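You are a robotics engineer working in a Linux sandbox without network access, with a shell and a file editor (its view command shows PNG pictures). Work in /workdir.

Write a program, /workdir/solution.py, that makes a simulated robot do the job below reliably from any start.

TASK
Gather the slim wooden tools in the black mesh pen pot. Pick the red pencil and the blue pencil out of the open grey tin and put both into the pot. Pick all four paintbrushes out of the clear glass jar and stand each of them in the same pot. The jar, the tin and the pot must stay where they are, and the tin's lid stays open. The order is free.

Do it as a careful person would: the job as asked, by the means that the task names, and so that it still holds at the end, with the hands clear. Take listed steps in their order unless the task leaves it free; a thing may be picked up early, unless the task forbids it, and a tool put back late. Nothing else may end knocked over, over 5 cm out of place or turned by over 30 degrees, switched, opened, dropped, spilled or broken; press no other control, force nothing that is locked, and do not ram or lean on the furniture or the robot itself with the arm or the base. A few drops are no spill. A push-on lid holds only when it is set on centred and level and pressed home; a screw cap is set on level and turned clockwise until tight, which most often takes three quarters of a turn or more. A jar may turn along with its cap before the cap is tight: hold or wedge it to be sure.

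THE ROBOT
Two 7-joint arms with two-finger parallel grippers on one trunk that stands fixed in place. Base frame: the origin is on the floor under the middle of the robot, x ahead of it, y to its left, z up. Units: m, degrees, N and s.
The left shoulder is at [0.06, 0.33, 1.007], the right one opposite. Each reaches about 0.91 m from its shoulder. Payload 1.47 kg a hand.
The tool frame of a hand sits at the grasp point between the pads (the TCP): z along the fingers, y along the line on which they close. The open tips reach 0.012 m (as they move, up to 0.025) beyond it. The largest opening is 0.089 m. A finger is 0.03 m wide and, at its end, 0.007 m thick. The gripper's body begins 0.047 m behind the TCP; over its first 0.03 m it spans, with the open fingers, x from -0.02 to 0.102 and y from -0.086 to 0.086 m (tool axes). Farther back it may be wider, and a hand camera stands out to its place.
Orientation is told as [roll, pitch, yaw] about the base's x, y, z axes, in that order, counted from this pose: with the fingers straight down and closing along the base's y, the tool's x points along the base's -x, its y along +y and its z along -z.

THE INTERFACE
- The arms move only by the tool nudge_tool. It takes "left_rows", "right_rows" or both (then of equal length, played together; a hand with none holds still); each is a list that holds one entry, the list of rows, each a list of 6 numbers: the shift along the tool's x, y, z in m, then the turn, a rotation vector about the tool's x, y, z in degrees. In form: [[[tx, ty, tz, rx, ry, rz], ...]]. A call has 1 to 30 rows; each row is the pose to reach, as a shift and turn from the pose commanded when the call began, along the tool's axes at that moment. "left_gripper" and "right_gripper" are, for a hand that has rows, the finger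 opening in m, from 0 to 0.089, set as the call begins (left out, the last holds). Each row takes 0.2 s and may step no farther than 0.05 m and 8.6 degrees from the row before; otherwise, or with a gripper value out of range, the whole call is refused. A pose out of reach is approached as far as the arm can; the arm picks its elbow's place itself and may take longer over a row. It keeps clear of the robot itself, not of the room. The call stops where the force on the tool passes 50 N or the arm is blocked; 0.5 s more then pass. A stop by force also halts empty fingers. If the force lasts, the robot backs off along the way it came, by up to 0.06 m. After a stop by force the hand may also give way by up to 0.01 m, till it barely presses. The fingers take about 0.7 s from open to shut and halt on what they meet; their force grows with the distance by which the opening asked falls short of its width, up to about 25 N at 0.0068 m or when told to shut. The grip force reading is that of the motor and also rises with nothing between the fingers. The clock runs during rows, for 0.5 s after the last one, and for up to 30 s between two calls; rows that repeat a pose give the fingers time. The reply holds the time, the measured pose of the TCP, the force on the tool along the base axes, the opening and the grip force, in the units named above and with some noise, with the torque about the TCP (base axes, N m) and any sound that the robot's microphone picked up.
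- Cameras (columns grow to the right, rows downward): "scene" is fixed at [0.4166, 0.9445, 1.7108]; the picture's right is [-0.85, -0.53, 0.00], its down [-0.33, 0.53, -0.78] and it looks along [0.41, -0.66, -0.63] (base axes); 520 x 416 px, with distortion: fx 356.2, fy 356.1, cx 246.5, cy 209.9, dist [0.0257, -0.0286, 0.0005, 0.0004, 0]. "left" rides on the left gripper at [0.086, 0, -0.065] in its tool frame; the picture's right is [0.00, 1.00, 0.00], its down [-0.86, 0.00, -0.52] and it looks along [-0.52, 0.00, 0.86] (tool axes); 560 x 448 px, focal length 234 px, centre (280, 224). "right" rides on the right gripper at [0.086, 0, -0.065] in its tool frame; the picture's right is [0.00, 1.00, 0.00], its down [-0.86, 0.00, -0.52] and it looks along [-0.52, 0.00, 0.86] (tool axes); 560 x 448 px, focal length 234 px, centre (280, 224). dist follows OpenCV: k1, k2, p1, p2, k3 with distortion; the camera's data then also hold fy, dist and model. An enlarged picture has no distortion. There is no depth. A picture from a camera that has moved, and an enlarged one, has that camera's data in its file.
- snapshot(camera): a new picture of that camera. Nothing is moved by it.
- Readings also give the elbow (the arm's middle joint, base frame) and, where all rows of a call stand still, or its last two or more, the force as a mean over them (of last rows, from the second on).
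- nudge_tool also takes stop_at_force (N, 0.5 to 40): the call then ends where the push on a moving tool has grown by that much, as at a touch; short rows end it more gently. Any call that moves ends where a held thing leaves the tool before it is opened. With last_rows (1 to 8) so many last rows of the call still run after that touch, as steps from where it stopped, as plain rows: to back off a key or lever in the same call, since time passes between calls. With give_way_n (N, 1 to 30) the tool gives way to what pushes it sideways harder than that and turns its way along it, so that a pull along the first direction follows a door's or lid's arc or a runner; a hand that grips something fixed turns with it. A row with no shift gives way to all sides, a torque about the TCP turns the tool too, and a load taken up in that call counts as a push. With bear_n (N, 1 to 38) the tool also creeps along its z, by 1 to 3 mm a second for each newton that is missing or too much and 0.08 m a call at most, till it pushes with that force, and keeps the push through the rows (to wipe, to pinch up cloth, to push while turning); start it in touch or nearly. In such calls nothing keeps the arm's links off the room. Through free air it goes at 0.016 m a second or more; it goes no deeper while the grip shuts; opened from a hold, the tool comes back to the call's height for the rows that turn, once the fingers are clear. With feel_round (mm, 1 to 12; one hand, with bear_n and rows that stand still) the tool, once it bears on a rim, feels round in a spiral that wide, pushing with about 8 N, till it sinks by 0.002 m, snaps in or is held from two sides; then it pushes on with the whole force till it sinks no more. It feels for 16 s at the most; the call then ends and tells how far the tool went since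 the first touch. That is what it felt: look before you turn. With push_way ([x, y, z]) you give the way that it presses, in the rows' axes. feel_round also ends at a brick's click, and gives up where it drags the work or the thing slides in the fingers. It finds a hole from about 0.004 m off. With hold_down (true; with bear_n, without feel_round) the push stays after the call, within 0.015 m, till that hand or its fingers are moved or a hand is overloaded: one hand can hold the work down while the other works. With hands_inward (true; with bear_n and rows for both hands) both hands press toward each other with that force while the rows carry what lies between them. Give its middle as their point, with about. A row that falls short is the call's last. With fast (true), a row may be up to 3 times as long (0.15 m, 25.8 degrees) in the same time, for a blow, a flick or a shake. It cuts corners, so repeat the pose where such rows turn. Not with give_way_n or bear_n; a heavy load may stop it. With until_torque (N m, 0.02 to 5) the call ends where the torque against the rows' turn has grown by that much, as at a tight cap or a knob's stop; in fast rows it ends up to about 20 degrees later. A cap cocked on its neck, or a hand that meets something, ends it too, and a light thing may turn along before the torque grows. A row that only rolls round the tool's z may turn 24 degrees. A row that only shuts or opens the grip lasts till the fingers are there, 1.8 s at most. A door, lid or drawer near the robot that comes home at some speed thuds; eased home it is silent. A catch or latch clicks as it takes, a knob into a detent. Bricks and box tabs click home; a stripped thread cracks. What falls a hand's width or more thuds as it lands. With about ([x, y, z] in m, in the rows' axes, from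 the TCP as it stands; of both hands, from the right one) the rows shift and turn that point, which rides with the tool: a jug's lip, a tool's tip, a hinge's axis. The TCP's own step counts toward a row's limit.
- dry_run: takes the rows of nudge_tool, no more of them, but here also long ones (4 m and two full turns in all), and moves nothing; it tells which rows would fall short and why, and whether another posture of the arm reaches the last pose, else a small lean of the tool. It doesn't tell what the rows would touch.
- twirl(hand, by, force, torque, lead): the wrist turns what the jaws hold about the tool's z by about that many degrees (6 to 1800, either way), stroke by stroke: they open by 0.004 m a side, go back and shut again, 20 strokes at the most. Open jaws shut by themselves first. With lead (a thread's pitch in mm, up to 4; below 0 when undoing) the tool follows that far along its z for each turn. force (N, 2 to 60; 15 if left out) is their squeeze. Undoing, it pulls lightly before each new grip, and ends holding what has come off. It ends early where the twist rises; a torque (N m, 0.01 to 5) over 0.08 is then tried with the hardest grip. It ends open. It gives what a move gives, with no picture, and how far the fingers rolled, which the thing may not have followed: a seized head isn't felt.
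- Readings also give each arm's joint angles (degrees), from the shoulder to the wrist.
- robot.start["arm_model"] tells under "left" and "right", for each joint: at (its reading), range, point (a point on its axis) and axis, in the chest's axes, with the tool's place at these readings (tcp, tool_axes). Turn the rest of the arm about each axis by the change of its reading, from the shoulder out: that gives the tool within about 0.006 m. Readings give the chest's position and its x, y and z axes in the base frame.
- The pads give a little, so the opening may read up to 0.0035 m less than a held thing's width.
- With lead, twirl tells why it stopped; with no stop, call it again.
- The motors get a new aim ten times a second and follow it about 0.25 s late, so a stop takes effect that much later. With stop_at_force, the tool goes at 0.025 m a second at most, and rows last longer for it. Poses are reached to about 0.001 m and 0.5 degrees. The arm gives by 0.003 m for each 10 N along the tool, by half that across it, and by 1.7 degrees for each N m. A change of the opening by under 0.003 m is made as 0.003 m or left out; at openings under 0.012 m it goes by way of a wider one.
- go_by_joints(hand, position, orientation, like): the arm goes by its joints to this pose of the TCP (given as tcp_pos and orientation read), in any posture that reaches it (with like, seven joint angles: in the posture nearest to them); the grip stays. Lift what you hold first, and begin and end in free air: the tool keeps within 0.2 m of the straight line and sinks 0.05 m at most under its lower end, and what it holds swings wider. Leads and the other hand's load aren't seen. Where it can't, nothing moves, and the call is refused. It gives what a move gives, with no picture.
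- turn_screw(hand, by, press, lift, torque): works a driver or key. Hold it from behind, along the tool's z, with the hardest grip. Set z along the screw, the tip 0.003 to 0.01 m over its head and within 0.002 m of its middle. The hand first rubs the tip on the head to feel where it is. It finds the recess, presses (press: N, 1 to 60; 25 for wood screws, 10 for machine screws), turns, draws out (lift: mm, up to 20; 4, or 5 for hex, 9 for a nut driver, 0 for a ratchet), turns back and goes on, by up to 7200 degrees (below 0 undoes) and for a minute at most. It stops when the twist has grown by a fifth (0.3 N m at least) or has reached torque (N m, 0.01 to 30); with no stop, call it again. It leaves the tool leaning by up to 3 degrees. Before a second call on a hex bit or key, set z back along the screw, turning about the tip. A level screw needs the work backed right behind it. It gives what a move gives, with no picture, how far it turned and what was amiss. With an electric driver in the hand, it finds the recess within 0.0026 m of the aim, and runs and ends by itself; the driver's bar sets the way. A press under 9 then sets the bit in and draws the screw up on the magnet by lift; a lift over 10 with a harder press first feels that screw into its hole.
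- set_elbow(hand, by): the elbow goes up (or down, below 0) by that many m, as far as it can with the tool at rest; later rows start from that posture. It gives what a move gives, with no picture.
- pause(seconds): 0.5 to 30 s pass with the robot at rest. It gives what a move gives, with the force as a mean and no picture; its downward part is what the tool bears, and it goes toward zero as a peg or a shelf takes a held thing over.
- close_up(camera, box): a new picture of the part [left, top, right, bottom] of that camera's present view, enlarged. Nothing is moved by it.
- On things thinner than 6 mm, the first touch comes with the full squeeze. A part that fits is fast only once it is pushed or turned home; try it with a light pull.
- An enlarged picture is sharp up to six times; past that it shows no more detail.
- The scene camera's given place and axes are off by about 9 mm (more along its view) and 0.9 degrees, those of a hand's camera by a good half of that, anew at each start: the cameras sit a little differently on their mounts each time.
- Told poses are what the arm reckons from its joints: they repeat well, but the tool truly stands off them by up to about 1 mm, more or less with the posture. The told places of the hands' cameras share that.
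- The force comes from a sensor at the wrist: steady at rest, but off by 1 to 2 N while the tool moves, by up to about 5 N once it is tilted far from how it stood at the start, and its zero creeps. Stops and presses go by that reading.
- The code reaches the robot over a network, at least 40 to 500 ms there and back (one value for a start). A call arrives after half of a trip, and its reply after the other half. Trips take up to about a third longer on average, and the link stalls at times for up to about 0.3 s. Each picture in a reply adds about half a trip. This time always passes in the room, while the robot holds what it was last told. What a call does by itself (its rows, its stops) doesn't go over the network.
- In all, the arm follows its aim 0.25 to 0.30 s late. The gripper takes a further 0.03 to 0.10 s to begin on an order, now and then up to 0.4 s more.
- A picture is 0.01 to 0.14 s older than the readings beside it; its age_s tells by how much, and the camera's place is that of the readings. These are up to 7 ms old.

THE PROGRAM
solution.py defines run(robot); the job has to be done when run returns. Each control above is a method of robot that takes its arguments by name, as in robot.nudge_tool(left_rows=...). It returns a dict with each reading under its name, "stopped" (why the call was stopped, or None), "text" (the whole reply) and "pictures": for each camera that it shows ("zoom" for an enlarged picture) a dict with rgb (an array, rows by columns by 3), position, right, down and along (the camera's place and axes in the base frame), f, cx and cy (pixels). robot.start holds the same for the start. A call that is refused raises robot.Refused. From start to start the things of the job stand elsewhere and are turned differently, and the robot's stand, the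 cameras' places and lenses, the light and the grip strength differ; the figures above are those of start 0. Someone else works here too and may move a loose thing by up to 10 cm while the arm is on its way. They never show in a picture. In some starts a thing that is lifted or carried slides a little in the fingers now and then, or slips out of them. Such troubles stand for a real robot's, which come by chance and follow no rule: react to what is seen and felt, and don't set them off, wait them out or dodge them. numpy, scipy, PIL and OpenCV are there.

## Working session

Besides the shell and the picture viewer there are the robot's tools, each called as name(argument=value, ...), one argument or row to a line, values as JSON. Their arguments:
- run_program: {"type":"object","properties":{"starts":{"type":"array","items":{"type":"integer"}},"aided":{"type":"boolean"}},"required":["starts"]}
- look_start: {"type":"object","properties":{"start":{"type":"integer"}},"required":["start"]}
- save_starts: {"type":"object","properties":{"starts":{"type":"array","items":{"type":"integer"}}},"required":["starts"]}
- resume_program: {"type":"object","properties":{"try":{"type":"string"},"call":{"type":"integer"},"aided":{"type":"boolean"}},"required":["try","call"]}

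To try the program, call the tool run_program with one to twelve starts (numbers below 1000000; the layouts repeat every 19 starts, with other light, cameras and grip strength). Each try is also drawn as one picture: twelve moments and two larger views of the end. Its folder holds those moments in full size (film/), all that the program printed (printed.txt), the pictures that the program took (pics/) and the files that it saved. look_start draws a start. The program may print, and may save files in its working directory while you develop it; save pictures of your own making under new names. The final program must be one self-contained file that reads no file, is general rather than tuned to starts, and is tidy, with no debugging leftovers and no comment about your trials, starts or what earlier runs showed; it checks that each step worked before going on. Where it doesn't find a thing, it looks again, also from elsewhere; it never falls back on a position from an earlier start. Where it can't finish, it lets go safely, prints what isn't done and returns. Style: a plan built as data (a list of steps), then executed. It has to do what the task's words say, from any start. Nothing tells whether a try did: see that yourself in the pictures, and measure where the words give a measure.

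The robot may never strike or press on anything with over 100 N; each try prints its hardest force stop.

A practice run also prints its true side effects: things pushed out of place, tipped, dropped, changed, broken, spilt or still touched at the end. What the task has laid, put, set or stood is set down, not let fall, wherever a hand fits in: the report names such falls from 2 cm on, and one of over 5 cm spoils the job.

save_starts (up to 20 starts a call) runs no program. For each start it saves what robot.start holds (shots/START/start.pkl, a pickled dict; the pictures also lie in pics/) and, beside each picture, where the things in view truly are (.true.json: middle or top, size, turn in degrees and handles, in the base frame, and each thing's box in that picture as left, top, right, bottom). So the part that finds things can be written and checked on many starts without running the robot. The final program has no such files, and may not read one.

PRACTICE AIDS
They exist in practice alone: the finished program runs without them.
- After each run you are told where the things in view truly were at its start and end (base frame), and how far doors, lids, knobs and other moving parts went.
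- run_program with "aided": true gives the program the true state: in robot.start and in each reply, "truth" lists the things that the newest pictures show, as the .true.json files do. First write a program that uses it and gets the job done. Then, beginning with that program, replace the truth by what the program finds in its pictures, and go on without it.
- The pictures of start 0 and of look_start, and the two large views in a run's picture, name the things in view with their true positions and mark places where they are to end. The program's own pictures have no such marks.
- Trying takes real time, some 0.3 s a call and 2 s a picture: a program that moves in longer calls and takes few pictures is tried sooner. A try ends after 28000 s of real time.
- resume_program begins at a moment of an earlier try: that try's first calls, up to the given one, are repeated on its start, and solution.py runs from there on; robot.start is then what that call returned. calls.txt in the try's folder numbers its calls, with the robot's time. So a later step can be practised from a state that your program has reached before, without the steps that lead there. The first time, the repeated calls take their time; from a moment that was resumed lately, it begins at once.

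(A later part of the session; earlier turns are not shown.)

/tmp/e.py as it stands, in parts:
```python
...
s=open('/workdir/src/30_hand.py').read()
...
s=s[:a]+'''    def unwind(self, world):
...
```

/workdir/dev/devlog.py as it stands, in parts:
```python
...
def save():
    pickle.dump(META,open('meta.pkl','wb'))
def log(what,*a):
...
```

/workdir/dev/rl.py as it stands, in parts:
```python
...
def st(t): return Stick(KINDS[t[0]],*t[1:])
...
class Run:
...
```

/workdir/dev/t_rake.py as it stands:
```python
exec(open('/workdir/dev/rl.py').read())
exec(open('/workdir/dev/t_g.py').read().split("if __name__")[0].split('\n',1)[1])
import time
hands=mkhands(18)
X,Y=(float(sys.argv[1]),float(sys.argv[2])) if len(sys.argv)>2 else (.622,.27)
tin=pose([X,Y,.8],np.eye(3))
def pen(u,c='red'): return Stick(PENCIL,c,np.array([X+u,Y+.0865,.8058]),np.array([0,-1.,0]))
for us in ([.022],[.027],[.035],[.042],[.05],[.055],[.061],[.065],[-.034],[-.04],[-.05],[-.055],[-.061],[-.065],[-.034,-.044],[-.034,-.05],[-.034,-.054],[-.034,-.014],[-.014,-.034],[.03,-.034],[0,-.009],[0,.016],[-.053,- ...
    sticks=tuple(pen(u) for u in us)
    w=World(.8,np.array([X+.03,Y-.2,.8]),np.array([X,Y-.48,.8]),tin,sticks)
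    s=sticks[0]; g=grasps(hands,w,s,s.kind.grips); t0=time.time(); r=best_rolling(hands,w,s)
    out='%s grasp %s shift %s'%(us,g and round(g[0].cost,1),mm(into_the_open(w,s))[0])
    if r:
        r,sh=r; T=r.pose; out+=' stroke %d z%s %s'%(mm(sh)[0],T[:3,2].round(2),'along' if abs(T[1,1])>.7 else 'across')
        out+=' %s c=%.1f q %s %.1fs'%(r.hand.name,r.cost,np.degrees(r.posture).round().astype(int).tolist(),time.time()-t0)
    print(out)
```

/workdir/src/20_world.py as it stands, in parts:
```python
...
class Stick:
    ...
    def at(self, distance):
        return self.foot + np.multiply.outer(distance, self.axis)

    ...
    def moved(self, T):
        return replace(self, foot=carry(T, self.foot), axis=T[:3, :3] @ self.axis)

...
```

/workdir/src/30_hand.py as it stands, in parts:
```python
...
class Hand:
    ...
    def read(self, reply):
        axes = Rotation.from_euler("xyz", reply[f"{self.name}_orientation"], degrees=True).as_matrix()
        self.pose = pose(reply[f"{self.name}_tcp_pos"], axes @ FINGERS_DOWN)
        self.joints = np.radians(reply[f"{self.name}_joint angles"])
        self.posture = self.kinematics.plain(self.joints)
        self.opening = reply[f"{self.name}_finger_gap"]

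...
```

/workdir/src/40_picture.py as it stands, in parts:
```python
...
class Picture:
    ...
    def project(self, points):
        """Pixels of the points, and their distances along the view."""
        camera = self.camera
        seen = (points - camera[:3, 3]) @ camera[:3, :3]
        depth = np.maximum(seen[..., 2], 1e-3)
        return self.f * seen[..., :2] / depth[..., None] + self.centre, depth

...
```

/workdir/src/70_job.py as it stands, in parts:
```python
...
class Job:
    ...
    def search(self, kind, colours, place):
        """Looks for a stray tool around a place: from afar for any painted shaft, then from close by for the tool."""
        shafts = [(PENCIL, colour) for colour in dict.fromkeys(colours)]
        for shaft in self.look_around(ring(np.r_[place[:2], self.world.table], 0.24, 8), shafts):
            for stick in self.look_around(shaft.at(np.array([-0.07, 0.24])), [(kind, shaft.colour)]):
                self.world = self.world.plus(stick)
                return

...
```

```bash
cd /workdir; cat dev/slides.py | cut -c1-220; cat dev/t_drop.py | cut -c1-220; cat dev/t_path.py | cut -c1-220; head -c 1500 runs/028_start76/calls.txt
```

```text
import re,sys,glob
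for d in sys.argv[1:]:
    try: L=open(d+'/log.txt').read().split('\n')
    except: continue
    out=[]; last=None
    for l in L:
        m=re.search(r'grip ([-\d.]+) slant ([-\d.]+) way (-?\d) depth ([-\d.]+) \| (\w+ \w+)',l)
        if l.startswith('  grasp'): last=[float(m.group(i)) for i in (1,2,4)]; name=m.group(5); out.append('|'+name.split()[1][0])
        elif l.startswith('  load') and last:
            now=[float(m.group(i)) for i in (1,2,4)]; dd=[a-b for a,b in zip(now,last)]
            if abs(dd[0])>4 or abs(dd[1])>4 or abs(dd[2])>3: out.append('(g%+.0f s%+.0f d%+.0f)'%tuple(dd))
            last=now
        elif 'left the' in l or 'no longer' in l or 'slip' in l.lower(): out.append('SLIP['+l[-90:]+']')
        elif 'TROUBLE' in l: out.append('T:'+l[8:40])
    print(d[5:],' '.join(out))
exec(open('/workdir/dev/t_rake.py').read().split('for us in')[0])
w=World(.8,np.array([.671,.062,.8]),np.array([.625,-.21,.8]),tin,(pen(0),))
g=grasps(hands,w,w.sticks[0])[0]; held=g.held; hand=g.hand; w=w.without(w.sticks[0]); c=tin[:3,3]
for u in (.056,.05,.045,.04,-.056,-.05,-.045):
  for h in (0.012,0.016,0.022,0.03,0.04,.05):
    axis=np.array([0,-1.,0]); tgt=replace(held,foot=c+u*w.tin[:3,0]+UP*(0.002+h)-axis*0.0865,axis=axis)
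    poses=all_round(tgt,held,3); poses=poses[poses[:,2,2]<-0.5]
    room=w.room(placed(poses,swept(hand_balls(WIDE),-UP,(0,0.03))))
    costs=np.where(room>0.001,5*poses[:,2,2],np.inf)
    e=easiest(hand,w,poses,costs,100)
    if e: print(u,h,poses[e[0][1]][:3,2].round(2),room.max()); break
  else: print(u,'none',room.max())
exec(open('/workdir/dev/t_g.py').read().split("if __name__")[0])
for k in map(int,sys.argv[1:]):
    w=layout(k); hands=mkhands(k); print('layout',k,'pot',mm(w.pot),'tin',mm(w.tin[:2,3]))
    for h in hands:
        h.aim=h.pose=pointing([0.42,0.45*h.side,1.17],-60*h.side,15); h.posture=h.kinematics.postures([h.pose])[0][0]; h.opening=0.007
    for s in (w.sticks[0],w.sticks[3]):
        g=best_grasp(hands,w,[s],[])
        if g is None: continue
        h=g.hand; w2=w.without(s); keep=h.aim,h.posture
        p=next(placings(h,w2,g.held,slots(w2,s)))
        h.held=g.held; h.aim=h.pose=shifted(g.pose,way_out(w,s)); h.posture=h.kinematics.follow(g.posture,straight([g.pose,h.pose]))[-1]
        goal=p.over_rim(HOVER); path=h.route(w2,goal,h.kinematics.postures([goal])[0][0])
        print(' ',s.name,len(path))
        for T in [h.aim]+path[2::3]+[goal]:
            t=g.held.moved(T); print('     mid',mm(t.middle),'lean %.0f to %.0f'%(angle_between(t.axis,UP),azimuth_of(t.axis)))
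        h.held=None; h.aim=h.pose=keep[0]; h.posture=keep[1]
1 1.4 s set_elbow
2 5.7 s nudge_tool
3 7.6 s nudge_tool
4 7.7 s snapshot
5 10.3 s nudge_tool
6 10.4 s snapshot
7 13.8 s nudge_tool
8 13.9 s snapshot
9 17.3 s nudge_tool
10 17.4 s snapshot
11 22.3 s nudge_tool
12 23.7 s nudge_tool
13 23.8 s snapshot
14 26.0 s nudge_tool
15 29.4 s nudge_tool
16 29.5 s snapshot
17 32.2 s nudge_tool
18 32.3 s snapshot
19 35.7 s nudge_tool
20 35.8 s snapshot
21 39.2 s nudge_tool
22 39.3 s snapshot
23 44.2 s nudge_tool
24 45.6 s nudge_tool
25 45.7 s snapshot
26 57.4 s nudge_tool
27 61.9 s nudge_tool
28 65.6 s nudge_tool
29 65.7 s close_up
30 69.3 s nudge_tool
31 69.3 s close_up
32 74.5 s nudge_tool
33 77.3 s nudge_tool
34 77.4 s close_up
35 77.5 s close_up
36 85.0 s nudge_tool
37 85.8 s nudge_tool
38 85.9 s close_up
39 88.6 s nudge_tool
40 89.8 s set_elbow
41 89.9 s close_up
42 95.1 s nudge_tool
43 95.2 s close_up
44 95.3 s close_up
45 100.7 s nudge_tool
46 105.9 s nudge_tool
47 107.3 s nudge_tool
48 111.2 s nudge_tool
49 111.3 s close_up
50 115.7 s nudge_tool
51 115.8 s close_up
52 115.9 s close_up
53 124.5 s nudge_tool
54 124.6 s close_up
55 126.7 s nudge_tool
56 126.8 s close_up
57 129.8 s nudge_tool
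58 132.8 s nudge_tool
59 133.8 s nudge_tool
60 135.7 s nudge_tool
61 137.7 s nudge_tool
62 143.1 s nudge_tool
63 145.4 s nudge_tool
64 145.4 s close_up
65 145.6 s close_up
66 148.2 s nudge_tool
67 148.3 s close_up
68 148.4 s close_up
69 153.9 s nudge_tool
70 153.9 s close_up
71 154.1 s close_up
72 156.2 s nudge_tool
73 160.5 s nudge_tool
74 164.7 s 
```

```bash
cd /workdir; grep -n -B14 -A12 -m1 "found no way" runs/028_start76/log.txt | grep -v truth | cut -c1-200; echo; grep -n -B10 -A22 -m1 "found no way" runs/028_start79/log.txt | grep -v truth | cut -c1-200; grep -c UNWOUND runs/02[678]_*/log.txt | grep -v ":0"; cat dev/x_tw2.py | cut -c1-200
```

```text
280-    play r t=571.3 [622, -314, 1088] miss 0.8 0.2 gap 0.0221 F [-0.1, 0.0, -1.2] [75, -24, -73, 119, 10, 36, -44]  
281-    ELBOW 0.022
282-    play r t=572.6 [622, -313, 1088] miss 0.7 0.1 gap 0.0221 F [-0.1, 0.3, -1.3] [60, -12, -63, 117, 31, 40, -58]  
283-  aim 1.04 side 0.6 along 0.0 pic 101
284-    play r t=574.9 [664, -277, 1029] miss 0.6 0.3 gap 0.0147 F [0.0, 0.6, -1.2] [60, 13, -66, 112, 63, 46, -76]  
285-  aim 0.43 side 0.0 along 0.0 pic 102
286-    play r t=578.6 [690, -255, 993] miss 0.3 0.3 gap 0.0147 F [0.1, 0.1, -1.4] [53, 22, -60, 108, 73, 46, -80]  
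287-    play r t=580.5 [690, -255, 992] miss 0.3 0.2 gap 0.0077 F [0.1, 0.0, -1.3] [53, 22, -60, 108, 73, 46, -80]  
288-    play r t=583.7 [723, -248, 1159] miss 0.4 0.1 gap 0.0077 F [0.0, 0.2, -1.2] [47, 24, -62, 83, 60, 64, -58]  
289-  placing right c=3.0 at [604, -223, 982] head -18 down 55 q=[15, -1, 0, 126, -40, 29, 59] | grip 168.0 slant 36.0 way 1 depth 5.7 | red brush 1.16 foot[560, -221, 807] mid[596, -224, 914] lean 19
290-    play r t=588.0 [624, -225, 1126] miss 0.3 0.1 gap 0.0077 F [-0.4, 0.1, -0.7] [99, 42, -106, 106, 37, 53, 1]  
291-    ELBOW 0.069
292-    play r t=589.6 [624, -226, 1126] miss 0.8 0.1 gap 0.0077 F [-0.9, 0.3, -0.6] [120, 13, -110, 108, -8, 46, 30]  
293-    play r t=593.6 [576, -469, 1247] miss 0.4 0.2 gap 0.0077 F [-0.5, 0.2, -0.9] [111, 0, -126, 78, 0, 80, 0]  
294:  TROUBLE it found no way there; nothing moved
295-    play l t=596.1 [503, -44, 1105] miss 0.3 0.2 gap 0.0221 F [0.2, -0.7, 0.1] [53, -8, -15, 121, 38, 26, 21]  
296-    play l t=601.2 [495, -47, 1104] miss 0.7 0.1 gap 0.0221 F [0.2, -1.1, 0.2] [64, -8, -26, 121, 38, 28, -129]  
297-    play l t=603.8 [442, -167, 1136] miss 0.8 0.2 gap 0.0221 F [0.7, -0.9, -0.3] [76, 10, -19, 90, -22, 56, -70]  
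298-  vessel pot_score [575, -202, 800] 0.38 pic 106
299-  seen in pot blue brush 1.16 foot[543, -189, 804] mid[604, -185, 899] lean 33 to 4
300-  seen in pot red brush 1.09 foot[541, -208, 806] mid[606, -208, 897] lean 35 to 0
301-  seen in pot black brush 1.06 foot[543, -211, 806] mid[605, -216, 900] lean 34 to -4
302-  seen in pot red pencil 0.96 foot[544, -193, 804] mid[593, -192, 876] lean 34 to 1
303-  seen in pot blue pencil 0.97 foot[538, -202, 810] mid[589, -200, 880] lean 36 to 2
305-  placing right c=4.4 at [603, -210, 982] head -25 down 51 q=[18, 1, 1, 125, -50, 34, 68] | grip 168.0 slant 36.0 way 1 depth 5.7 | red brush 1.16 foot[565, -226, 807] mid[598, -219, 915] lean 17 
306-    play l t=612.7 [420, 450, 1169] miss 1.3 0.3 gap 0.0221 F [0.3, -1.1, -0.1] [38, -30, -46, 103, -8, 92, -66]  

146-    play r t=398.5 [671, -253, 996] miss 0.5 0.1 gap 0.0148 F [-0.3, -0.4, -0.4] [123, -27, -127, 116, 88, 49, -132]  
147-    play r t=400.8 [671, -253, 996] miss 0.3 0.1 gap 0.0072 F [-0.7, 0.0, -0.3] [123, -27, -127, 116, 88, 49, -132]  
148-    play r t=405.5 [678, -273, 1246] miss 1.1 0.1 gap 0.0072 F [-0.4, -0.5, -0.9] [117, -8, -126, 98, 80, 61, -95]  
149-  placing right c=2.6 at [695, 79, 983] head 79 down 31 q=[6, 41, 26, 79, 53, 39, -76] | grip 180.0 slant 12.0 way 1 depth 3.8 | red brush 1.08 foot[636, 54, 809] mid[675, 81, 911] lean 25 to 35 (
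150-    play r t=411.3 [721, 77, 1135] miss 0.5 0.2 gap 0.0072 F [-0.4, -0.5, -0.2] [175, -50, -126, 56, 12, 48, -44]  
151-    play r t=412.8 [717, 94, 1127] miss 0.3 0.3 gap 0.0072 F [-0.3, -0.8, 0.2] [175, -54, -119, 54, 0, 48, -39]  
152-    ELBOW 0.027
153-    play r t=414.3 [717, 94, 1127] miss 0.6 0.2 gap 0.0072 F [0.0, -0.4, -0.1] [175, -54, -119, 54, 0, 48, -39]  
154-    play r t=419.6 [686, -293, 1180] miss 0.7 0.1 gap 0.0072 F [-0.1, -0.4, 0.2] [148, -19, -136, 71, -10, 72, -6]  
155-    play r t=423.1 [576, -468, 1247] miss 0.6 0.3 gap 0.0072 F [0.2, -0.3, -0.1] [124, 0, -139, 78, 0, 80, 0]  
156:  TROUBLE it found no way there; nothing moved
157-    play l t=426.2 [547, 177, 1137] miss 1.0 0.2 gap 0.022 F [-0.2, 0.0, 0.1] [21, -16, -8, 118, 17, 48, 82]  
158-    play l t=430.5 [477, 88, 1114] miss 0.7 0.3 gap 0.022 F [-0.1, -0.1, 0.3] [15, -27, 20, 135, -30, 34, 87]  
159-    play l t=435.6 [471, 59, 1106] miss 0.6 0.2 gap 0.022 F [-0.2, -0.1, 0.4] [32, -21, 10, 131, -45, 42, -1]  
160-  vessel pot_score [645, 79, 802] 0.55 pic 57
161-  seen in pot red pencil 0.93 foot[612, 67, 806] mid[656, 92, 877] lean 35 to 29
162-  seen in pot blue pencil 0.95 foot[625, 62, 795] mid[668, 87, 866] lean 35 to 31
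164-  placing right c=2.4 at [691, 97, 978] head 75 down 36 q=[9, 41, 26, 79, 43, 34, -64] | grip 180.0 slant 12.0 way 1 depth 3.8 | red brush 1.08 foot[627, 60, 809] mid[670, 93, 907] lean 29 to 38 (
165-    play r t=443.4 [741, -125, 1200] miss 1.2 0.4 gap 0.0072 F [-0.6, -0.4, -0.1] [157, -36, -125, 59, -2, 60, -18]  
166-    play r t=447.1 [722, 95, 1131] miss 23.7 2.0 gap 0.0072 F [-0.5, -0.3, -0.1] [175, -66, -94, 49, -42, 56, -16]  
167-    ELBOW 0.059
168-    play r t=448.5 [722, 94, 1131] miss 0.3 0.1 gap 0.0072 F [-0.1, -0.5, -0.2] [175, -64, -98, 49, -37, 55, -17]  
169-    play r t=454.0 [689, -280, 1167] miss 1.9 0.4 gap 0.0072 F [-0.1, -0.4, 0.0] [140, -32, -108, 67, -39, 81, 8]  
170-    play r t=457.7 [577, -468, 1248] miss 1.5 0.2 gap 0.0072 F [-0.6, -0.4, -0.2] [83, -12, -86, 77, -16, 82, 10]  
171-  TROUBLE it found no way there; nothing moved
172-    play l t=463.4 [633, 218, 1137] miss 0.5 0.1 gap 0.022 F [-0.4, -0.1, 0.0] [7, 16, -11, 76, 37, 85, 31]  
173-    play l t=467.0 [538, 169, 1137] miss 0.7 0.2 gap 0.022 F [-0.3, -0.1, 0.2] [15, -18, 0, 121, 16, 46, 89]  
174-    play l t=471.0 [476, 72, 1114] miss 0.8 0.3 gap 0.022 F [-0.2, -0.2, 0.3] [13, -24, 25, 131, -34, 39, 96]  
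175-  vessel pot_score [645, 78, 802] 0.57 pic 60
176-  seen in pot red pencil 0.89 foot[612, 66, 805] mid[655, 91, 875] lean 35 to 30
177-  seen in pot blue pencil 0.93 foot[623, 55, 793] mid[665, 81, 864] lean 35 to 32
runs/026_start55/log.txt:2
runs/027_start61/log.txt:1
runs/028_start76/log.txt:2
def _run(robot):
    job=Job(robot); CTX['job']=job; L,R=job.hands; w=World(table=0.82)
    job.world=w; job.park(L); job.park(R)
    def force(h,q,tag):
        T=h.kinematics.forward(np.radians([q]))[0][0]
        a=Rotation.from_matrix(T[:3,:3]@FINGERS_DOWN).as_euler('xyz',degrees=True)
        try:
            r=robot.go_by_joints(hand=h.name,position=T[:3,3].tolist(),orientation=a.tolist(),like=list(q)); h.read(r); h.aim=h.pose; note(tag,q); log('play',h,r,T)
            note('     ',[l for l in r['text'].split('\n') if not l.startswith(('time_s','left','right','chest','stopped','truth'))]); return True
        except robot.Refused as e: note('refused',e)
    for h in (R,L):
      for q in ([-25,0,0,80,0,80,0],[-25,10,0,80,0,70,0],[-25,20,0,70,0,70,0],[-10,-20,-15,100,0,90,0],[0,20,0,70,0,70,0]):
        force(h,[134,-21,-139,81,64,84,-84],'twist')
        if h.joints[0]<1.5: force(h,[134,-21,-139,81,64,84,-84],'twist')
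        T=h.kinematics.forward(UPRIGHT[None])[0][0]
        h.play(h.route(w,T,UPRIGHT)+[T]); h.raise_elbow(0.002)
        force(h,q,'UNTWIST')
      job.park(h)
```

```bash
cd /workdir; for d in 68 69 70 75 78; do echo "### $d"; grep -B11 "did not go down" runs/028_start$d/log.txt | grep -E "placing|load|play|truth" | sed -E 's/\[[-0-9, ]*\] +stopped in row ([0-9]+).*/STOP \1/; s/miss//; s/q=\[[^]]*\]//; s/\| pot.*//; s/ jar\[.*//' | cut -c1-190 | tail -8; done
```

```text
### 68
  load grip 165.4 slant 35.8 way 1 depth 4.3 | blue brush 1.24 foot[537, 52, 952] mid[564, 91, 1054] lean 25 to 55 
      truth brush[578, 45, 898]120 pot[547, 39, 804] brush[567, 65, 899]99 brush[564, 91, 1054]108 brush[579, 38, 899]88 pencil[562, 45, 876]55 pencil[558, 51, 876]56 pot[547, 39, 849]0 tin[
    play r t=616.8 [567, 95, 1080]  0.6 0.2 gap 0.0077 F [0.3, -0.5, 0.6] [-4, 23, 51, 89, -11, 49, -12]  
  load grip 166.4 slant 35.8 way 1 depth 4.3 | blue brush 1.23 foot[532, 46, 912] mid[559, 85, 1014] lean 25 to 55 
      truth brush[578, 45, 898]120 pot[547, 39, 804] brush[567, 65, 899]99 brush[559, 86, 1014]108 brush[579, 38, 899]88 pencil[562, 45, 876]55 pencil[558, 51, 876]56 pot[547, 39, 849]0 tin[
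    play r t=622.7 [558, 83, 992]  18.2 0.3 gap 0.0077 F [0.2, 0.2, -0.3] STOP 11
  load grip 166.2 slant 31.6 way 1 depth 3.9 | blue brush 1.11 foot[518, 25, 829] mid[548, 70, 927] lean 29 to 56 
      truth brush[576, 44, 898]121 pot[545, 37, 804] brush[565, 63, 899]99 brush[549, 71, 929]111 brush[577, 36, 900]87 pencil[561, 43, 876]55 pencil[556, 49, 876]55 pot[545, 37, 849]0 tin[5
### 69
  load grip 129.1 slant -2.0 way 1 depth 3.3 | blue pencil 1.00 foot[698, -100, 956] mid[742, -88, 1030] lean 31 to 16 
      truth brush[631, -230, 926]84 pot[696, -87, 804] brush[642, -224, 926]87 brush[647, -207, 926]90 brush[640, -197, 924]95 pencil[742, -87, 1028]61 pencil[588, 270, 806]0 pot[696, -87, 8
    play l t=189.4 [731, -91, 1040]  0.2 0.3 gap 0.0072 F [0.3, -1.4, -1.8] [52, 47, -18, 62, -59, 49, 92]  
  load grip 129.2 slant -5.4 way 1 depth -3.5 | blue pencil 0.53 foot[694, -102, 916] mid[735, -90, 991] lean 30 to 16 
      truth brush[631, -230, 926]84 pot[696, -87, 804] brush[642, -224, 926]87 brush[647, -207, 926]90 brush[640, -197, 924]95 pencil[732, -92, 991]66 pencil[588, 270, 806]0 pot[696, -87, 84
    play l t=195.1 [705, -98, 934]  0.7 0.2 gap 0.0072 F [0.8, -1.5, -1.7] [59, 51, -23, 72, -69, 45, 112]  
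  load grip 129.3 slant -13.1 way 1 depth 8.6 | blue pencil 0.41 foot[651, -113, 821] mid[697, -101, 893] lean 34 to 15 
      truth brush[631, -230, 926]84 pot[696, -87, 804] brush[642, -224, 926]87 brush[647, -207, 926]90 brush[640, -197, 924]95 pencil[709, -97, 886]70 pencil[588, 270, 806]0 pot[696, -87, 84
### 70
  load grip 171.0 slant 0.9 way -1 depth 6.1 | red brush 1.16 foot[548, -82, 948] mid[594, -73, 1050] lean 24 to 12 
      truth brush[595, -73, 1051]112 pot[547, -95, 804] brush[642, -274, 926]87 brush[647, -257, 926]90 brush[640, -247, 924]95 pencil[566, -103, 878]87 pencil[563, -89, 876]57 pot[547, -95,
    play r t=515.5 [598, -60, 1073]  0.7 0.3 gap 0.0081 F [0.0, 0.2, -0.5] [50, 14, -4, 104, -76, 73, -82]  
  load grip 170.0 slant 0.4 way -1 depth 6.5 | red brush 1.13 foot[541, -82, 913] mid[588, -74, 1015] lean 25 to 10 
      truth brush[590, -75, 1015]113 pot[547, -95, 804] brush[642, -274, 926]87 brush[647, -257, 926]90 brush[640, -247, 924]95 pencil[566, -103, 878]87 pencil[563, -89, 876]57 pot[547, -95,
    play r t=521.4 [578, -64, 966]  0.6 0.1 gap 0.0081 F [-0.1, 0.0, -0.3] [51, 20, -3, 112, -80, 71, -68]  
  load grip 172.3 slant -16.5 way -1 depth -16.1 | red brush 0.45 foot[502, -72, 820] mid[572, -81, 907] lean 39 to -7 
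      truth brush[570, -79, 908]113 pot[547, -95, 804] brush[642, -274, 926]87 brush[647, -257, 926]90 brush[640, -247, 924]95 pencil[566, -103, 878]87 pencil[563, -89, 876]57 pot[547, -95, 
### 75
  load grip 179.4 slant 11.6 way 1 depth 1.7 | blue brush 1.22 foot[665, 78, 951] mid[702, 105, 1054] lean 24 to 37 
      truth brush[700, 73, 897]106 pot[671, 62, 804] brush[703, 64, 899]78 brush[701, 103, 1053]78 brush[639, -196, 925]95 pencil[684, 71, 876]120 pencil[680, 77, 877]56 pot[671, 62, 849]0 t
    play r t=737.9 [717, 96, 1088]  0.5 0.4 gap 0.0067 F [-1.2, 0.2, 0.0] [34, 44, -22, 58, 75, 62, -68]  
  load grip 180.3 slant 11.4 way 1 depth 1.1 | blue brush 1.24 foot[662, 71, 911] mid[698, 99, 1014] lean 24 to 37 
      truth brush[700, 73, 897]106 pot[671, 62, 804] brush[703, 64, 899]78 brush[698, 97, 1014]79 brush[639, -196, 925]95 pencil[684, 71, 876]120 pencil[680, 77, 877]56 pot[671, 62, 849]0 ti
    play r t=743.8 [704, 86, 999]  16.6 0.3 gap 0.0067 F [-1.7, 0.3, 0.2] STOP 11
  load grip 180.6 slant 10.9 way 1 depth 0.8 | blue brush 1.27 foot[649, 61, 823] mid[686, 90, 925] lean 25 to 37 
      truth brush[700, 72, 898]107 pot[671, 62, 804] brush[703, 64, 900]80 brush[686, 87, 927]78 brush[639, -196, 925]95 pencil[686, 70, 876]120 pencil[681, 75, 876]55 pot[671, 62, 849]0 tin
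### 78
  load grip 166.1 slant 35.5 way 1 depth 6.1 | red brush 1.17 foot[664, 3, 953] mid[706, -11, 1056] lean 23 to -18 
      truth brush[690, 40, 898]122 pot[664, 21, 804] brush[696, 18, 899]78 brush[684, 46, 901]57 brush[705, -10, 1057]86 pencil[679, 27, 875]54 pencil[682, 20, 877]63 pot[664, 21, 849]0
    play r t=628.2 [710, -18, 1081]  0.4 0.3 gap 0.0074 F [-0.1, 0.3, -0.3] [6, 29, 31, 76, -32, 50, 46]  
  load grip 166.4 slant 35.2 way 1 depth 4.9 | red brush 1.19 foot[658, 3, 912] mid[700, -10, 1015] lean 23 to -17 
      truth brush[690, 40, 898]122 pot[664, 21, 804] brush[696, 18, 899]78 brush[684, 46, 901]57 brush[700, -9, 1016]86 pencil[679, 27, 875]54 pencil[682, 20, 877]63 pot[664, 21, 849]0
    play r t=634.0 [695, -14, 992]  15.8 0.1 gap 0.0074 F [0.2, 0.0, -1.1] STOP 11
  load grip 166.6 slant 34.5 way 1 depth 5.2 | red brush 1.18 foot[642, 8, 823] mid[685, -5, 926] lean 24 to -17 
      truth brush[687, 43, 897]123 pot[664, 21, 804] brush[695, 23, 899]81 brush[680, 48, 900]60 brush[685, -3, 930]85 pencil[676, 29, 877]59 pencil[681, 23, 876]58 pot[664, 21, 849]0
```

```bash
cd /workdir; for f in runs/026_start55 runs/027_start61 runs/028_start76; do grep -B2 -A1 UNWOUND $f/log.txt | grep play | cut -c1-140; done; ls runs | tr '\n' ' ' | cut -c1-100; echo; for r in 024 025; do grep -hE "refused|twist|TWIST|play" runs/${r}_start*/log.txt | cut -c1-150 | head -24; done; python3 - <<'EOF'
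import re,glob,numpy as np
# how far the shoulder winds per run
for f in sorted(glob.glob('/workdir/runs/02[78]_*/log.txt')):
    q={'l':[],'r':[]}
    for l in open(f):
        m=re.search(r'play (.) .*F \[[^]]*\] \[(-?\d+), (-?\d+)',l)
        if m: q[m.group(1)].append(int(m.group(2)))
    print(f.split('/')[-2][4:],[(min(v),max(v)) for v in q.values()],end='; ')
EOF
```

```text
    play r t=15.4 [596, -224, 996] miss 2.5 0.2 gap 0.089 F [0.3, 0.0, 0.2] [126, -27, -133, 112, 64, 71, -116]  
    play r t=19.9 [576, -468, 1247] miss 0.4 0.1 gap 0.089 F [0.0, -0.2, 0.0] [105, 0, -120, 78, 0, 80, 0]  
    play r t=23.1 [624, -482, 1233] miss 0.4 0.1 gap 0.089 F [-0.3, 0.0, 0.2] [-14, 10, -1, 68, 0, 80, 0]  
    play r t=45.2 [574, -469, 1247] miss 1.7 0.3 gap 0.089 F [-0.2, -0.4, -0.1] [76, -11, -81, 79, -14, 81, 9]  
    play r t=48.6 [625, -481, 1234] miss 1.1 0.3 gap 0.089 F [0.1, -0.1, 0.0] [-15, 10, 1, 68, 0, 80, 0]  
    play r t=410.1 [575, -350, 1065] miss 0.4 0.1 gap 0.0216 F [-1.4, 0.5, 0.2] [117, -16, -136, 100, 45, 84, -107]  
    play r t=413.9 [576, -469, 1246] miss 0.4 0.2 gap 0.0216 F [-0.4, 0.1, 0.3] [119, 0, -135, 79, 0, 80, 0]  
    play r t=417.4 [624, -482, 1233] miss 0.3 0.1 gap 0.0216 F [0.0, 0.4, 0.3] [-14, 10, -1, 68, 0, 80, 0]  
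    play r t=427.6 [497, -317, 1136] miss 0.6 0.3 gap 0.0218 F [0.4, 0.3, -1.1] [134, 24, -154, 118, 44, 77, 36]  
    play r t=430.4 [576, -468, 1247] miss 0.2 0.3 gap 0.0218 F [0.1, 0.1, -0.9] [128, 0, -142, 78, 0, 80, 0]  
    play r t=434.0 [624, -481, 1233] miss 0.2 0.3 gap 0.0218 F [-0.3, 0.3, -0.7] [-14, 10, -1, 68, 0, 80, 0]  
    play r t=894.8 [420, -450, 1171] miss 0.8 0.2 gap 0.0 F [0.0, 0.2, -0.5] [115, 20, -153, 102, 24, 98, -96]  
    play r t=897.7 [576, -468, 1247] miss 0.5 0.2 gap 0.0 F [-0.7, 0.2, -0.6] [105, 0, -121, 78, 0, 80, 0]  
    play r t=901.0 [624, -481, 1233] miss 0.4 0.2 gap 0.0 F [-0.3, 0.4, -0.7] [-13, 10, -2, 68, 0, 80, 0]  
002_start0 003_start0 004_start0 005_start1 005_start10 005_start13 005_start14 005_start2 005_start

    play l t=4.1 [419, 450, 1171] miss 1.2 0.2 gap 0.089 F [0.0, 0.1, -0.2] [14, -22, -32, 104, 3, 92, -75]  
    play r t=5.7 [399, -233, 1109] miss 0.5 0.0 gap 0.089 F [-0.2, 0.2, 0.2] [47, -26, -23, 116, -10, 88, -154]  
    play r t=9.8 [420, -450, 1170] miss 0.2 0.2 gap 0.089 F [0.0, -0.2, -0.1] [15, -22, -33, 103, 3, 92, -75]  
    play r t=12.8 [645, -237, 1237] miss 0.9 0.4 gap 0.089 F [0.2, 0.1, 0.2] [128, -23, -131, 81, 60, 82, -82]  
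    play r t=15.4 [599, -224, 996] miss 1.0 0.4 gap 0.089 F [0.1, -0.1, -0.1] [126, -28, -133, 112, 64, 71, -116]  
    play r t=20.1 [541, -554, 1230] miss 1.0 0.5 gap 0.089 F [-0.5, 0.1, 0.2] [96, 1, -122, 81, 2, 79, -1]  
    play r t=23.3 [542, -555, 1230] miss 0.4 0.3 gap 0.089 F [-0.2, 0.1, 0.1] [96, 0, -121, 80, 0, 80, 0]  
    play r t=28.1 [600, -226, 995] miss 2.1 0.2 gap 0.089 F [0.4, -0.2, 0.4] [118, -32, -124, 112, 59, 66, -113]  
    play r t=29.4 [600, -226, 995] miss 1.2 0.1 gap 0.089 F [-0.1, 0.4, 0.1] [137, -23, -147, 112, 69, 76, -118]  
    play r t=32.9 [420, -450, 1170] miss 0.4 0.3 gap 0.089 F [0.0, 0.1, -0.2] [118, 20, -155, 102, 24, 97, -95]  
    play r t=36.1 [543, -554, 1230] miss 1.0 0.2 gap 0.089 F [-0.2, 0.1, -0.1] [101, 0, -126, 80, 0, 80, 0]  
    play r t=39.5 [542, -555, 1231] miss 0.9 0.1 gap 0.089 F [-0.2, -0.1, 0.1] [101, 0, -126, 80, 0, 80, 0]  
    play r t=42.6 [420, -450, 1170] miss 0.6 0.4 gap 0.089 F [0.2, 0.0, 0.2] [114, 21, -152, 102, 25, 98, -97]  
    play r t=46.2 [696, -70, 1197] miss 1.0 0.1 gap 0.089 F [-0.1, -0.2, 0.4] [174, -49, -90, 58, -95, 98, 44]  
    play r t=47.3 [696, -69, 1197] miss 0.4 0.2 gap 0.089 F [-0.1, 0.0, -0.1] [175, -42, -103, 58, -83, 91, 44]  
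    play r t=48.5 [694, -50, 1186] miss 109.2 24.3 gap 0.089 F [0.1, -0.4, 0.6] [176, -51, -88, 60, -100, 99, 46]  
    play r t=49.5 [694, -50, 1186] miss 0.3 0.1 gap 0.089 F [0.1, 0.0, 0.3] [175, -50, -90, 60, -97, 97, 46]  
    play r t=53.5 [541, -554, 1230] miss 1.4 0.3 gap 0.089 F [0.1, 0.2, 0.2] [98, -54, -55, 76, -70, 110, 35]  
    play r t=55.3 [541, -555, 1230] miss 1.0 0.2 gap 0.089 F [-0.3, 0.0, 0.4] [68, -11, -82, 80, -14, 81, 9]  
    play r t=57.9 [542, -554, 1230] miss 0.7 0.1 gap 0.089 F [-0.2, -0.1, 0.2] [-5, 0, -20, 80, 0, 80, 0]  
    play r t=62.3 [697, 21, 1105] miss 0.8 0.3 gap 0.089 F [0.0, 0.1, 0.5] [39, 24, -2, 85, -69, 45, 84]  
    play r t=67.0 [420, -450, 1171] miss 1.1 0.2 gap 0.089 F [0.1, 0.2, 0.1] [8, -21, -27, 103, 5, 92, -78]  
    play r t=71.3 [396, -133, 1256] miss 0.5 0.2 gap 0.089 F [0.0, 0.1, 0.2] [125, -40, -33, 116, 98, -86, -31]  
    play r t=75.3 [470, -327, 1096] miss 1.0 0.3 gap 0.089 F [0.2, 0.2, 0.1] [107, -76, -48, 109, 122, -79, -121]  
    play l t=4.1 [419, 450, 1171] miss 1.2 0.2 gap 0.089 F [0.0, 0.1, -0.2] [14, -22, -32, 104, 3, 92, -75]  
    play r t=5.7 [399, -233, 1109] miss 0.5 0.0 gap 0.089 F [-0.2, 0.2, 0.2] [47, -26, -23, 116, -10, 88, -154]  
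    play r t=9.8 [420, -450, 1170] miss 0.6 0.2 gap 0.089 F [0.1, 0.2, -0.1] [16, -22, -33, 103, 3, 92, -75]  
twist [134, -21, -139, 81, 64, 84, -84]
    play r t=12.8 [645, -236, 1238] miss 0.8 0.3 gap 0.089 F [0.1, 0.1, 0.2] [128, -23, -130, 81, 60, 81, -83]  
    play r t=16.8 [542, -555, 1229] miss 1.3 0.1 gap 0.089 F [0.0, 0.2, -0.1] [119, 0, -144, 80, 0, 80, 0]  
UNTWIST [-25, 0, 0, 80, 0, 80, 0]
    play r t=20.5 [542, -555, 1230] miss 0.5 0.2 gap 0.089 F [0.0, 0.0, 0.1] [119, 0, -144, 80, 0, 80, 0]  
twist [134, -21, -139, 81, 64, 84, -84]
    play r t=23.0 [644, -236, 1237] miss 0.6 0.2 gap 0.089 F [0.0, 0.1, 0.0] [134, -21, -140, 81, 64, 84, -84]  
    play r t=26.9 [542, -555, 1231] miss 1.1 0.2 gap 0.089 F [-0.1, 0.3, 0.1] [122, 0, -147, 80, 0, 80, 0]  
UNTWIST [-25, 10, 0, 80, 0, 70, 0]
    play r t=30.7 [604, -584, 1158] miss 0.3 0.1 gap 0.089 F [-0.3, 0.2, 0.2] [-24, 10, -2, 80, 0, 70, 0]  
twist [134, -21, -139, 81, 64, 84, -84]
    play r t=34.5 [645, -236, 1237] miss 0.6 0.2 gap 0.089 F [0.4, -0.2, 0.3] [128, -23, -130, 82, 60, 81, -83]  
    play r t=38.4 [542, -556, 1231] miss 1.2 0.2 gap 0.089 F [0.0, -0.2, 0.0] [120, 0, -145, 80, 0, 80, 0]  
UNTWIST [-25, 20, 0, 70, 0, 70, 0]
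    play r t=42.2 [647, -604, 1136] miss 0.5 0.2 gap 0.089 F [0.3, 0.0, 0.0] [-24, 20, -1, 70, 1, 70, 0]  
twist [134, -21, -139, 81, 64, 84, -84]
    play r t=46.0 [644, -236, 1237] miss 0.3 0.1 gap 0.089 F [0.3, 0.0, 0.3] [128, -23, -131, 81, 60, 82, -83]  
    play r t=49.9 [542, -554, 1230] miss 0.8 0.2 gap 0.089 F [0.1, -0.4, 0.0] [120, 0, -145, 80, 0, 80, 0]  
UNTWIST [-10, -20, -15, 100, 0, 90, 0]
    play r t=53.4 [411, -506, 1202] miss 0.3 0.2 gap 0.089 F [0.0, -0.2, 0.0] [-10, -20, -15, 100, 0, 90, 0]  
twist [134, -21, -139, 81, 64, 84, -84]
start56 [(0, 100), (-31, 80)]; start57 [(9, 102), (-18, 64)]; start58 [(-14, 77), (-18, 111)]; start59 [(7, 78), (-23, 119)]; start60 [(2, 72), (-28, 91)]; start61 [(1, 95), (-30, 119)]; start62 [(10, 126), (-12, 94)]; start63 [(-10, 65), (-18, 65)]; start64 [(-7, 87), (-14, 83)]; start65 [(-15, 85), (-24, 53)]; start66 [(8, 96), (-12, 85)]; start67 [(-14, 108), (-16, 62)]; start68 [(-13, 71), (-34, 69)]; start69 [(-2, 63), (-48, 107)]; start70 [(-19, 101), (-27, 88)]; start71 [(-18, 106), (-39, 61)]; start72 [(-5, 58), (-24, 87)]; start73 [(-5, 78), (-8, 64)]; start74 [(5, 93), (-13, 94)]; start75 [(-20, 78), (-14, 72)]; start76 [(11, 89), (-15, 159)]; start77 [(-17, 74), (-38, 114)]; start78 [(-5, 107), (-25, 83)]; start79 [(-3, 103), (-6, 175)]; 
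```

```bash
cd /workdir; sed -n '140,146p' runs/028_start79/log.txt | cut -c1-150; grep -n "  load" runs/028_start69/log.txt | head -9 | sed -E 's/\| blue pencil ([0-9.]+).*pic/\1 pic/'; grep -n "  load" runs/028_start70/log.txt | sed -n '7,11p' | sed -E 's/\| \w+ \w+ ([0-9.]+).*pic/\1 pic/'; cat dev/show.py
```

```text
    play r t=389.3 [597, -356, 1017] miss 0.7 0.1 gap 0.0887 F [-0.5, -0.3, -0.5] [83, -33, -101, 125, 68, 51, -124]  
    ELBOW 0.039
    play r t=391.2 [597, -357, 1018] miss 0.6 0.2 gap 0.0887 F [-0.2, -0.6, -0.3] [107, -14, -132, 124, 83, 69, -128]  
  aim 1.15 side 0.5 along 0.0 pic 53
    play r t=394.1 [642, -293, 1004] miss 0.2 0.1 gap 0.0148 F [-0.3, -0.4, -0.2] [117, -21, -129, 120, 87, 57, -130]  
  aim 1.02 side 0.4 along 0.0 pic 54
    play r t=398.5 [671, -253, 996] miss 0.5 0.1 gap 0.0148 F [-0.3, -0.4, -0.4] [123, -27, -127, 116, 88, 49, -132]  
58:  load grip 128.0 slant 0.5 way 1 depth 6.3 0.94 pic 25
61:  load grip 129.0 slant 0.3 way 1 depth 5.4 0.95 pic 27
64:  load grip 129.0 slant 3.7 way 1 depth 8.9 0.45 pic 29
80:  load grip 129.1 slant -2.0 way 1 depth 3.3 1.00 pic 37
83:  load grip 129.2 slant -5.4 way 1 depth -3.5 0.53 pic 39
86:  load grip 129.3 slant -13.1 way 1 depth 8.6 0.41 pic 41
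97:  load grip 128.4 slant -0.2 way 1 depth 5.4 0.79 pic 45
146:  load grip 129.0 slant -0.6 way 1 depth 5.4 0.98 pic 64
149:  load grip 129.0 slant -0.7 way 1 depth 5.4 0.99 pic 66
231:  load grip 171.0 slant 0.9 way -1 depth 6.1 1.16 pic 78
234:  load grip 170.0 slant 0.4 way -1 depth 6.5 1.13 pic 80
237:  load grip 172.3 slant -16.5 way -1 depth -16.1 0.45 pic 82
249:  load grip 169.0 slant 0.4 way -1 depth 5.9 0.74 pic 86
264:  load grip 171.0 slant 0.9 way -1 depth 5.4 1.19 pic 91
import sys
exec(open('/workdir/dev/rl.py').read())
r=Run(sys.argv[1]); idx=[int(a) for a in sys.argv[2:]]
montage([r.pic(i).rgb for i in idx],'dev/m.png',3 if len(idx)>4 else 2)
```

```bash
cd /workdir; cat > dev/t_ld.py <<'EOF'
exec(open('/workdir/dev/rl.py').read())
ims=[]
for a in sys.argv[1:]:
    d,pic=a.split(':'); r=Run('runs/'+d); e=[e for e in r.events if e['what']=='load' and e['pic']==int(pic)][0]
    p=r.pic(e['pic']-2); im=p.rgb.copy(); s=st(e['found'][0]).moved(e['pose'])
    for dd,c in((0,(0,255,0)),(s.kind.paint[1],(255,255,0)),(s.kind.length,(0,255,0))):
        u=p.project(s.at(dd)[None])[0][0]; cv2.circle(im,(int(u[0]),int(u[1])),3,c,1)
    ims.append(im[:,110:450])
Image.fromarray(np.hstack(ims)).save('/workdir/dev/m.png')
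EOF
python3 dev/t_ld.py 028_start69:29 028_start69:39 028_start69:45 028_start70:82
```

```text
(no output)
```

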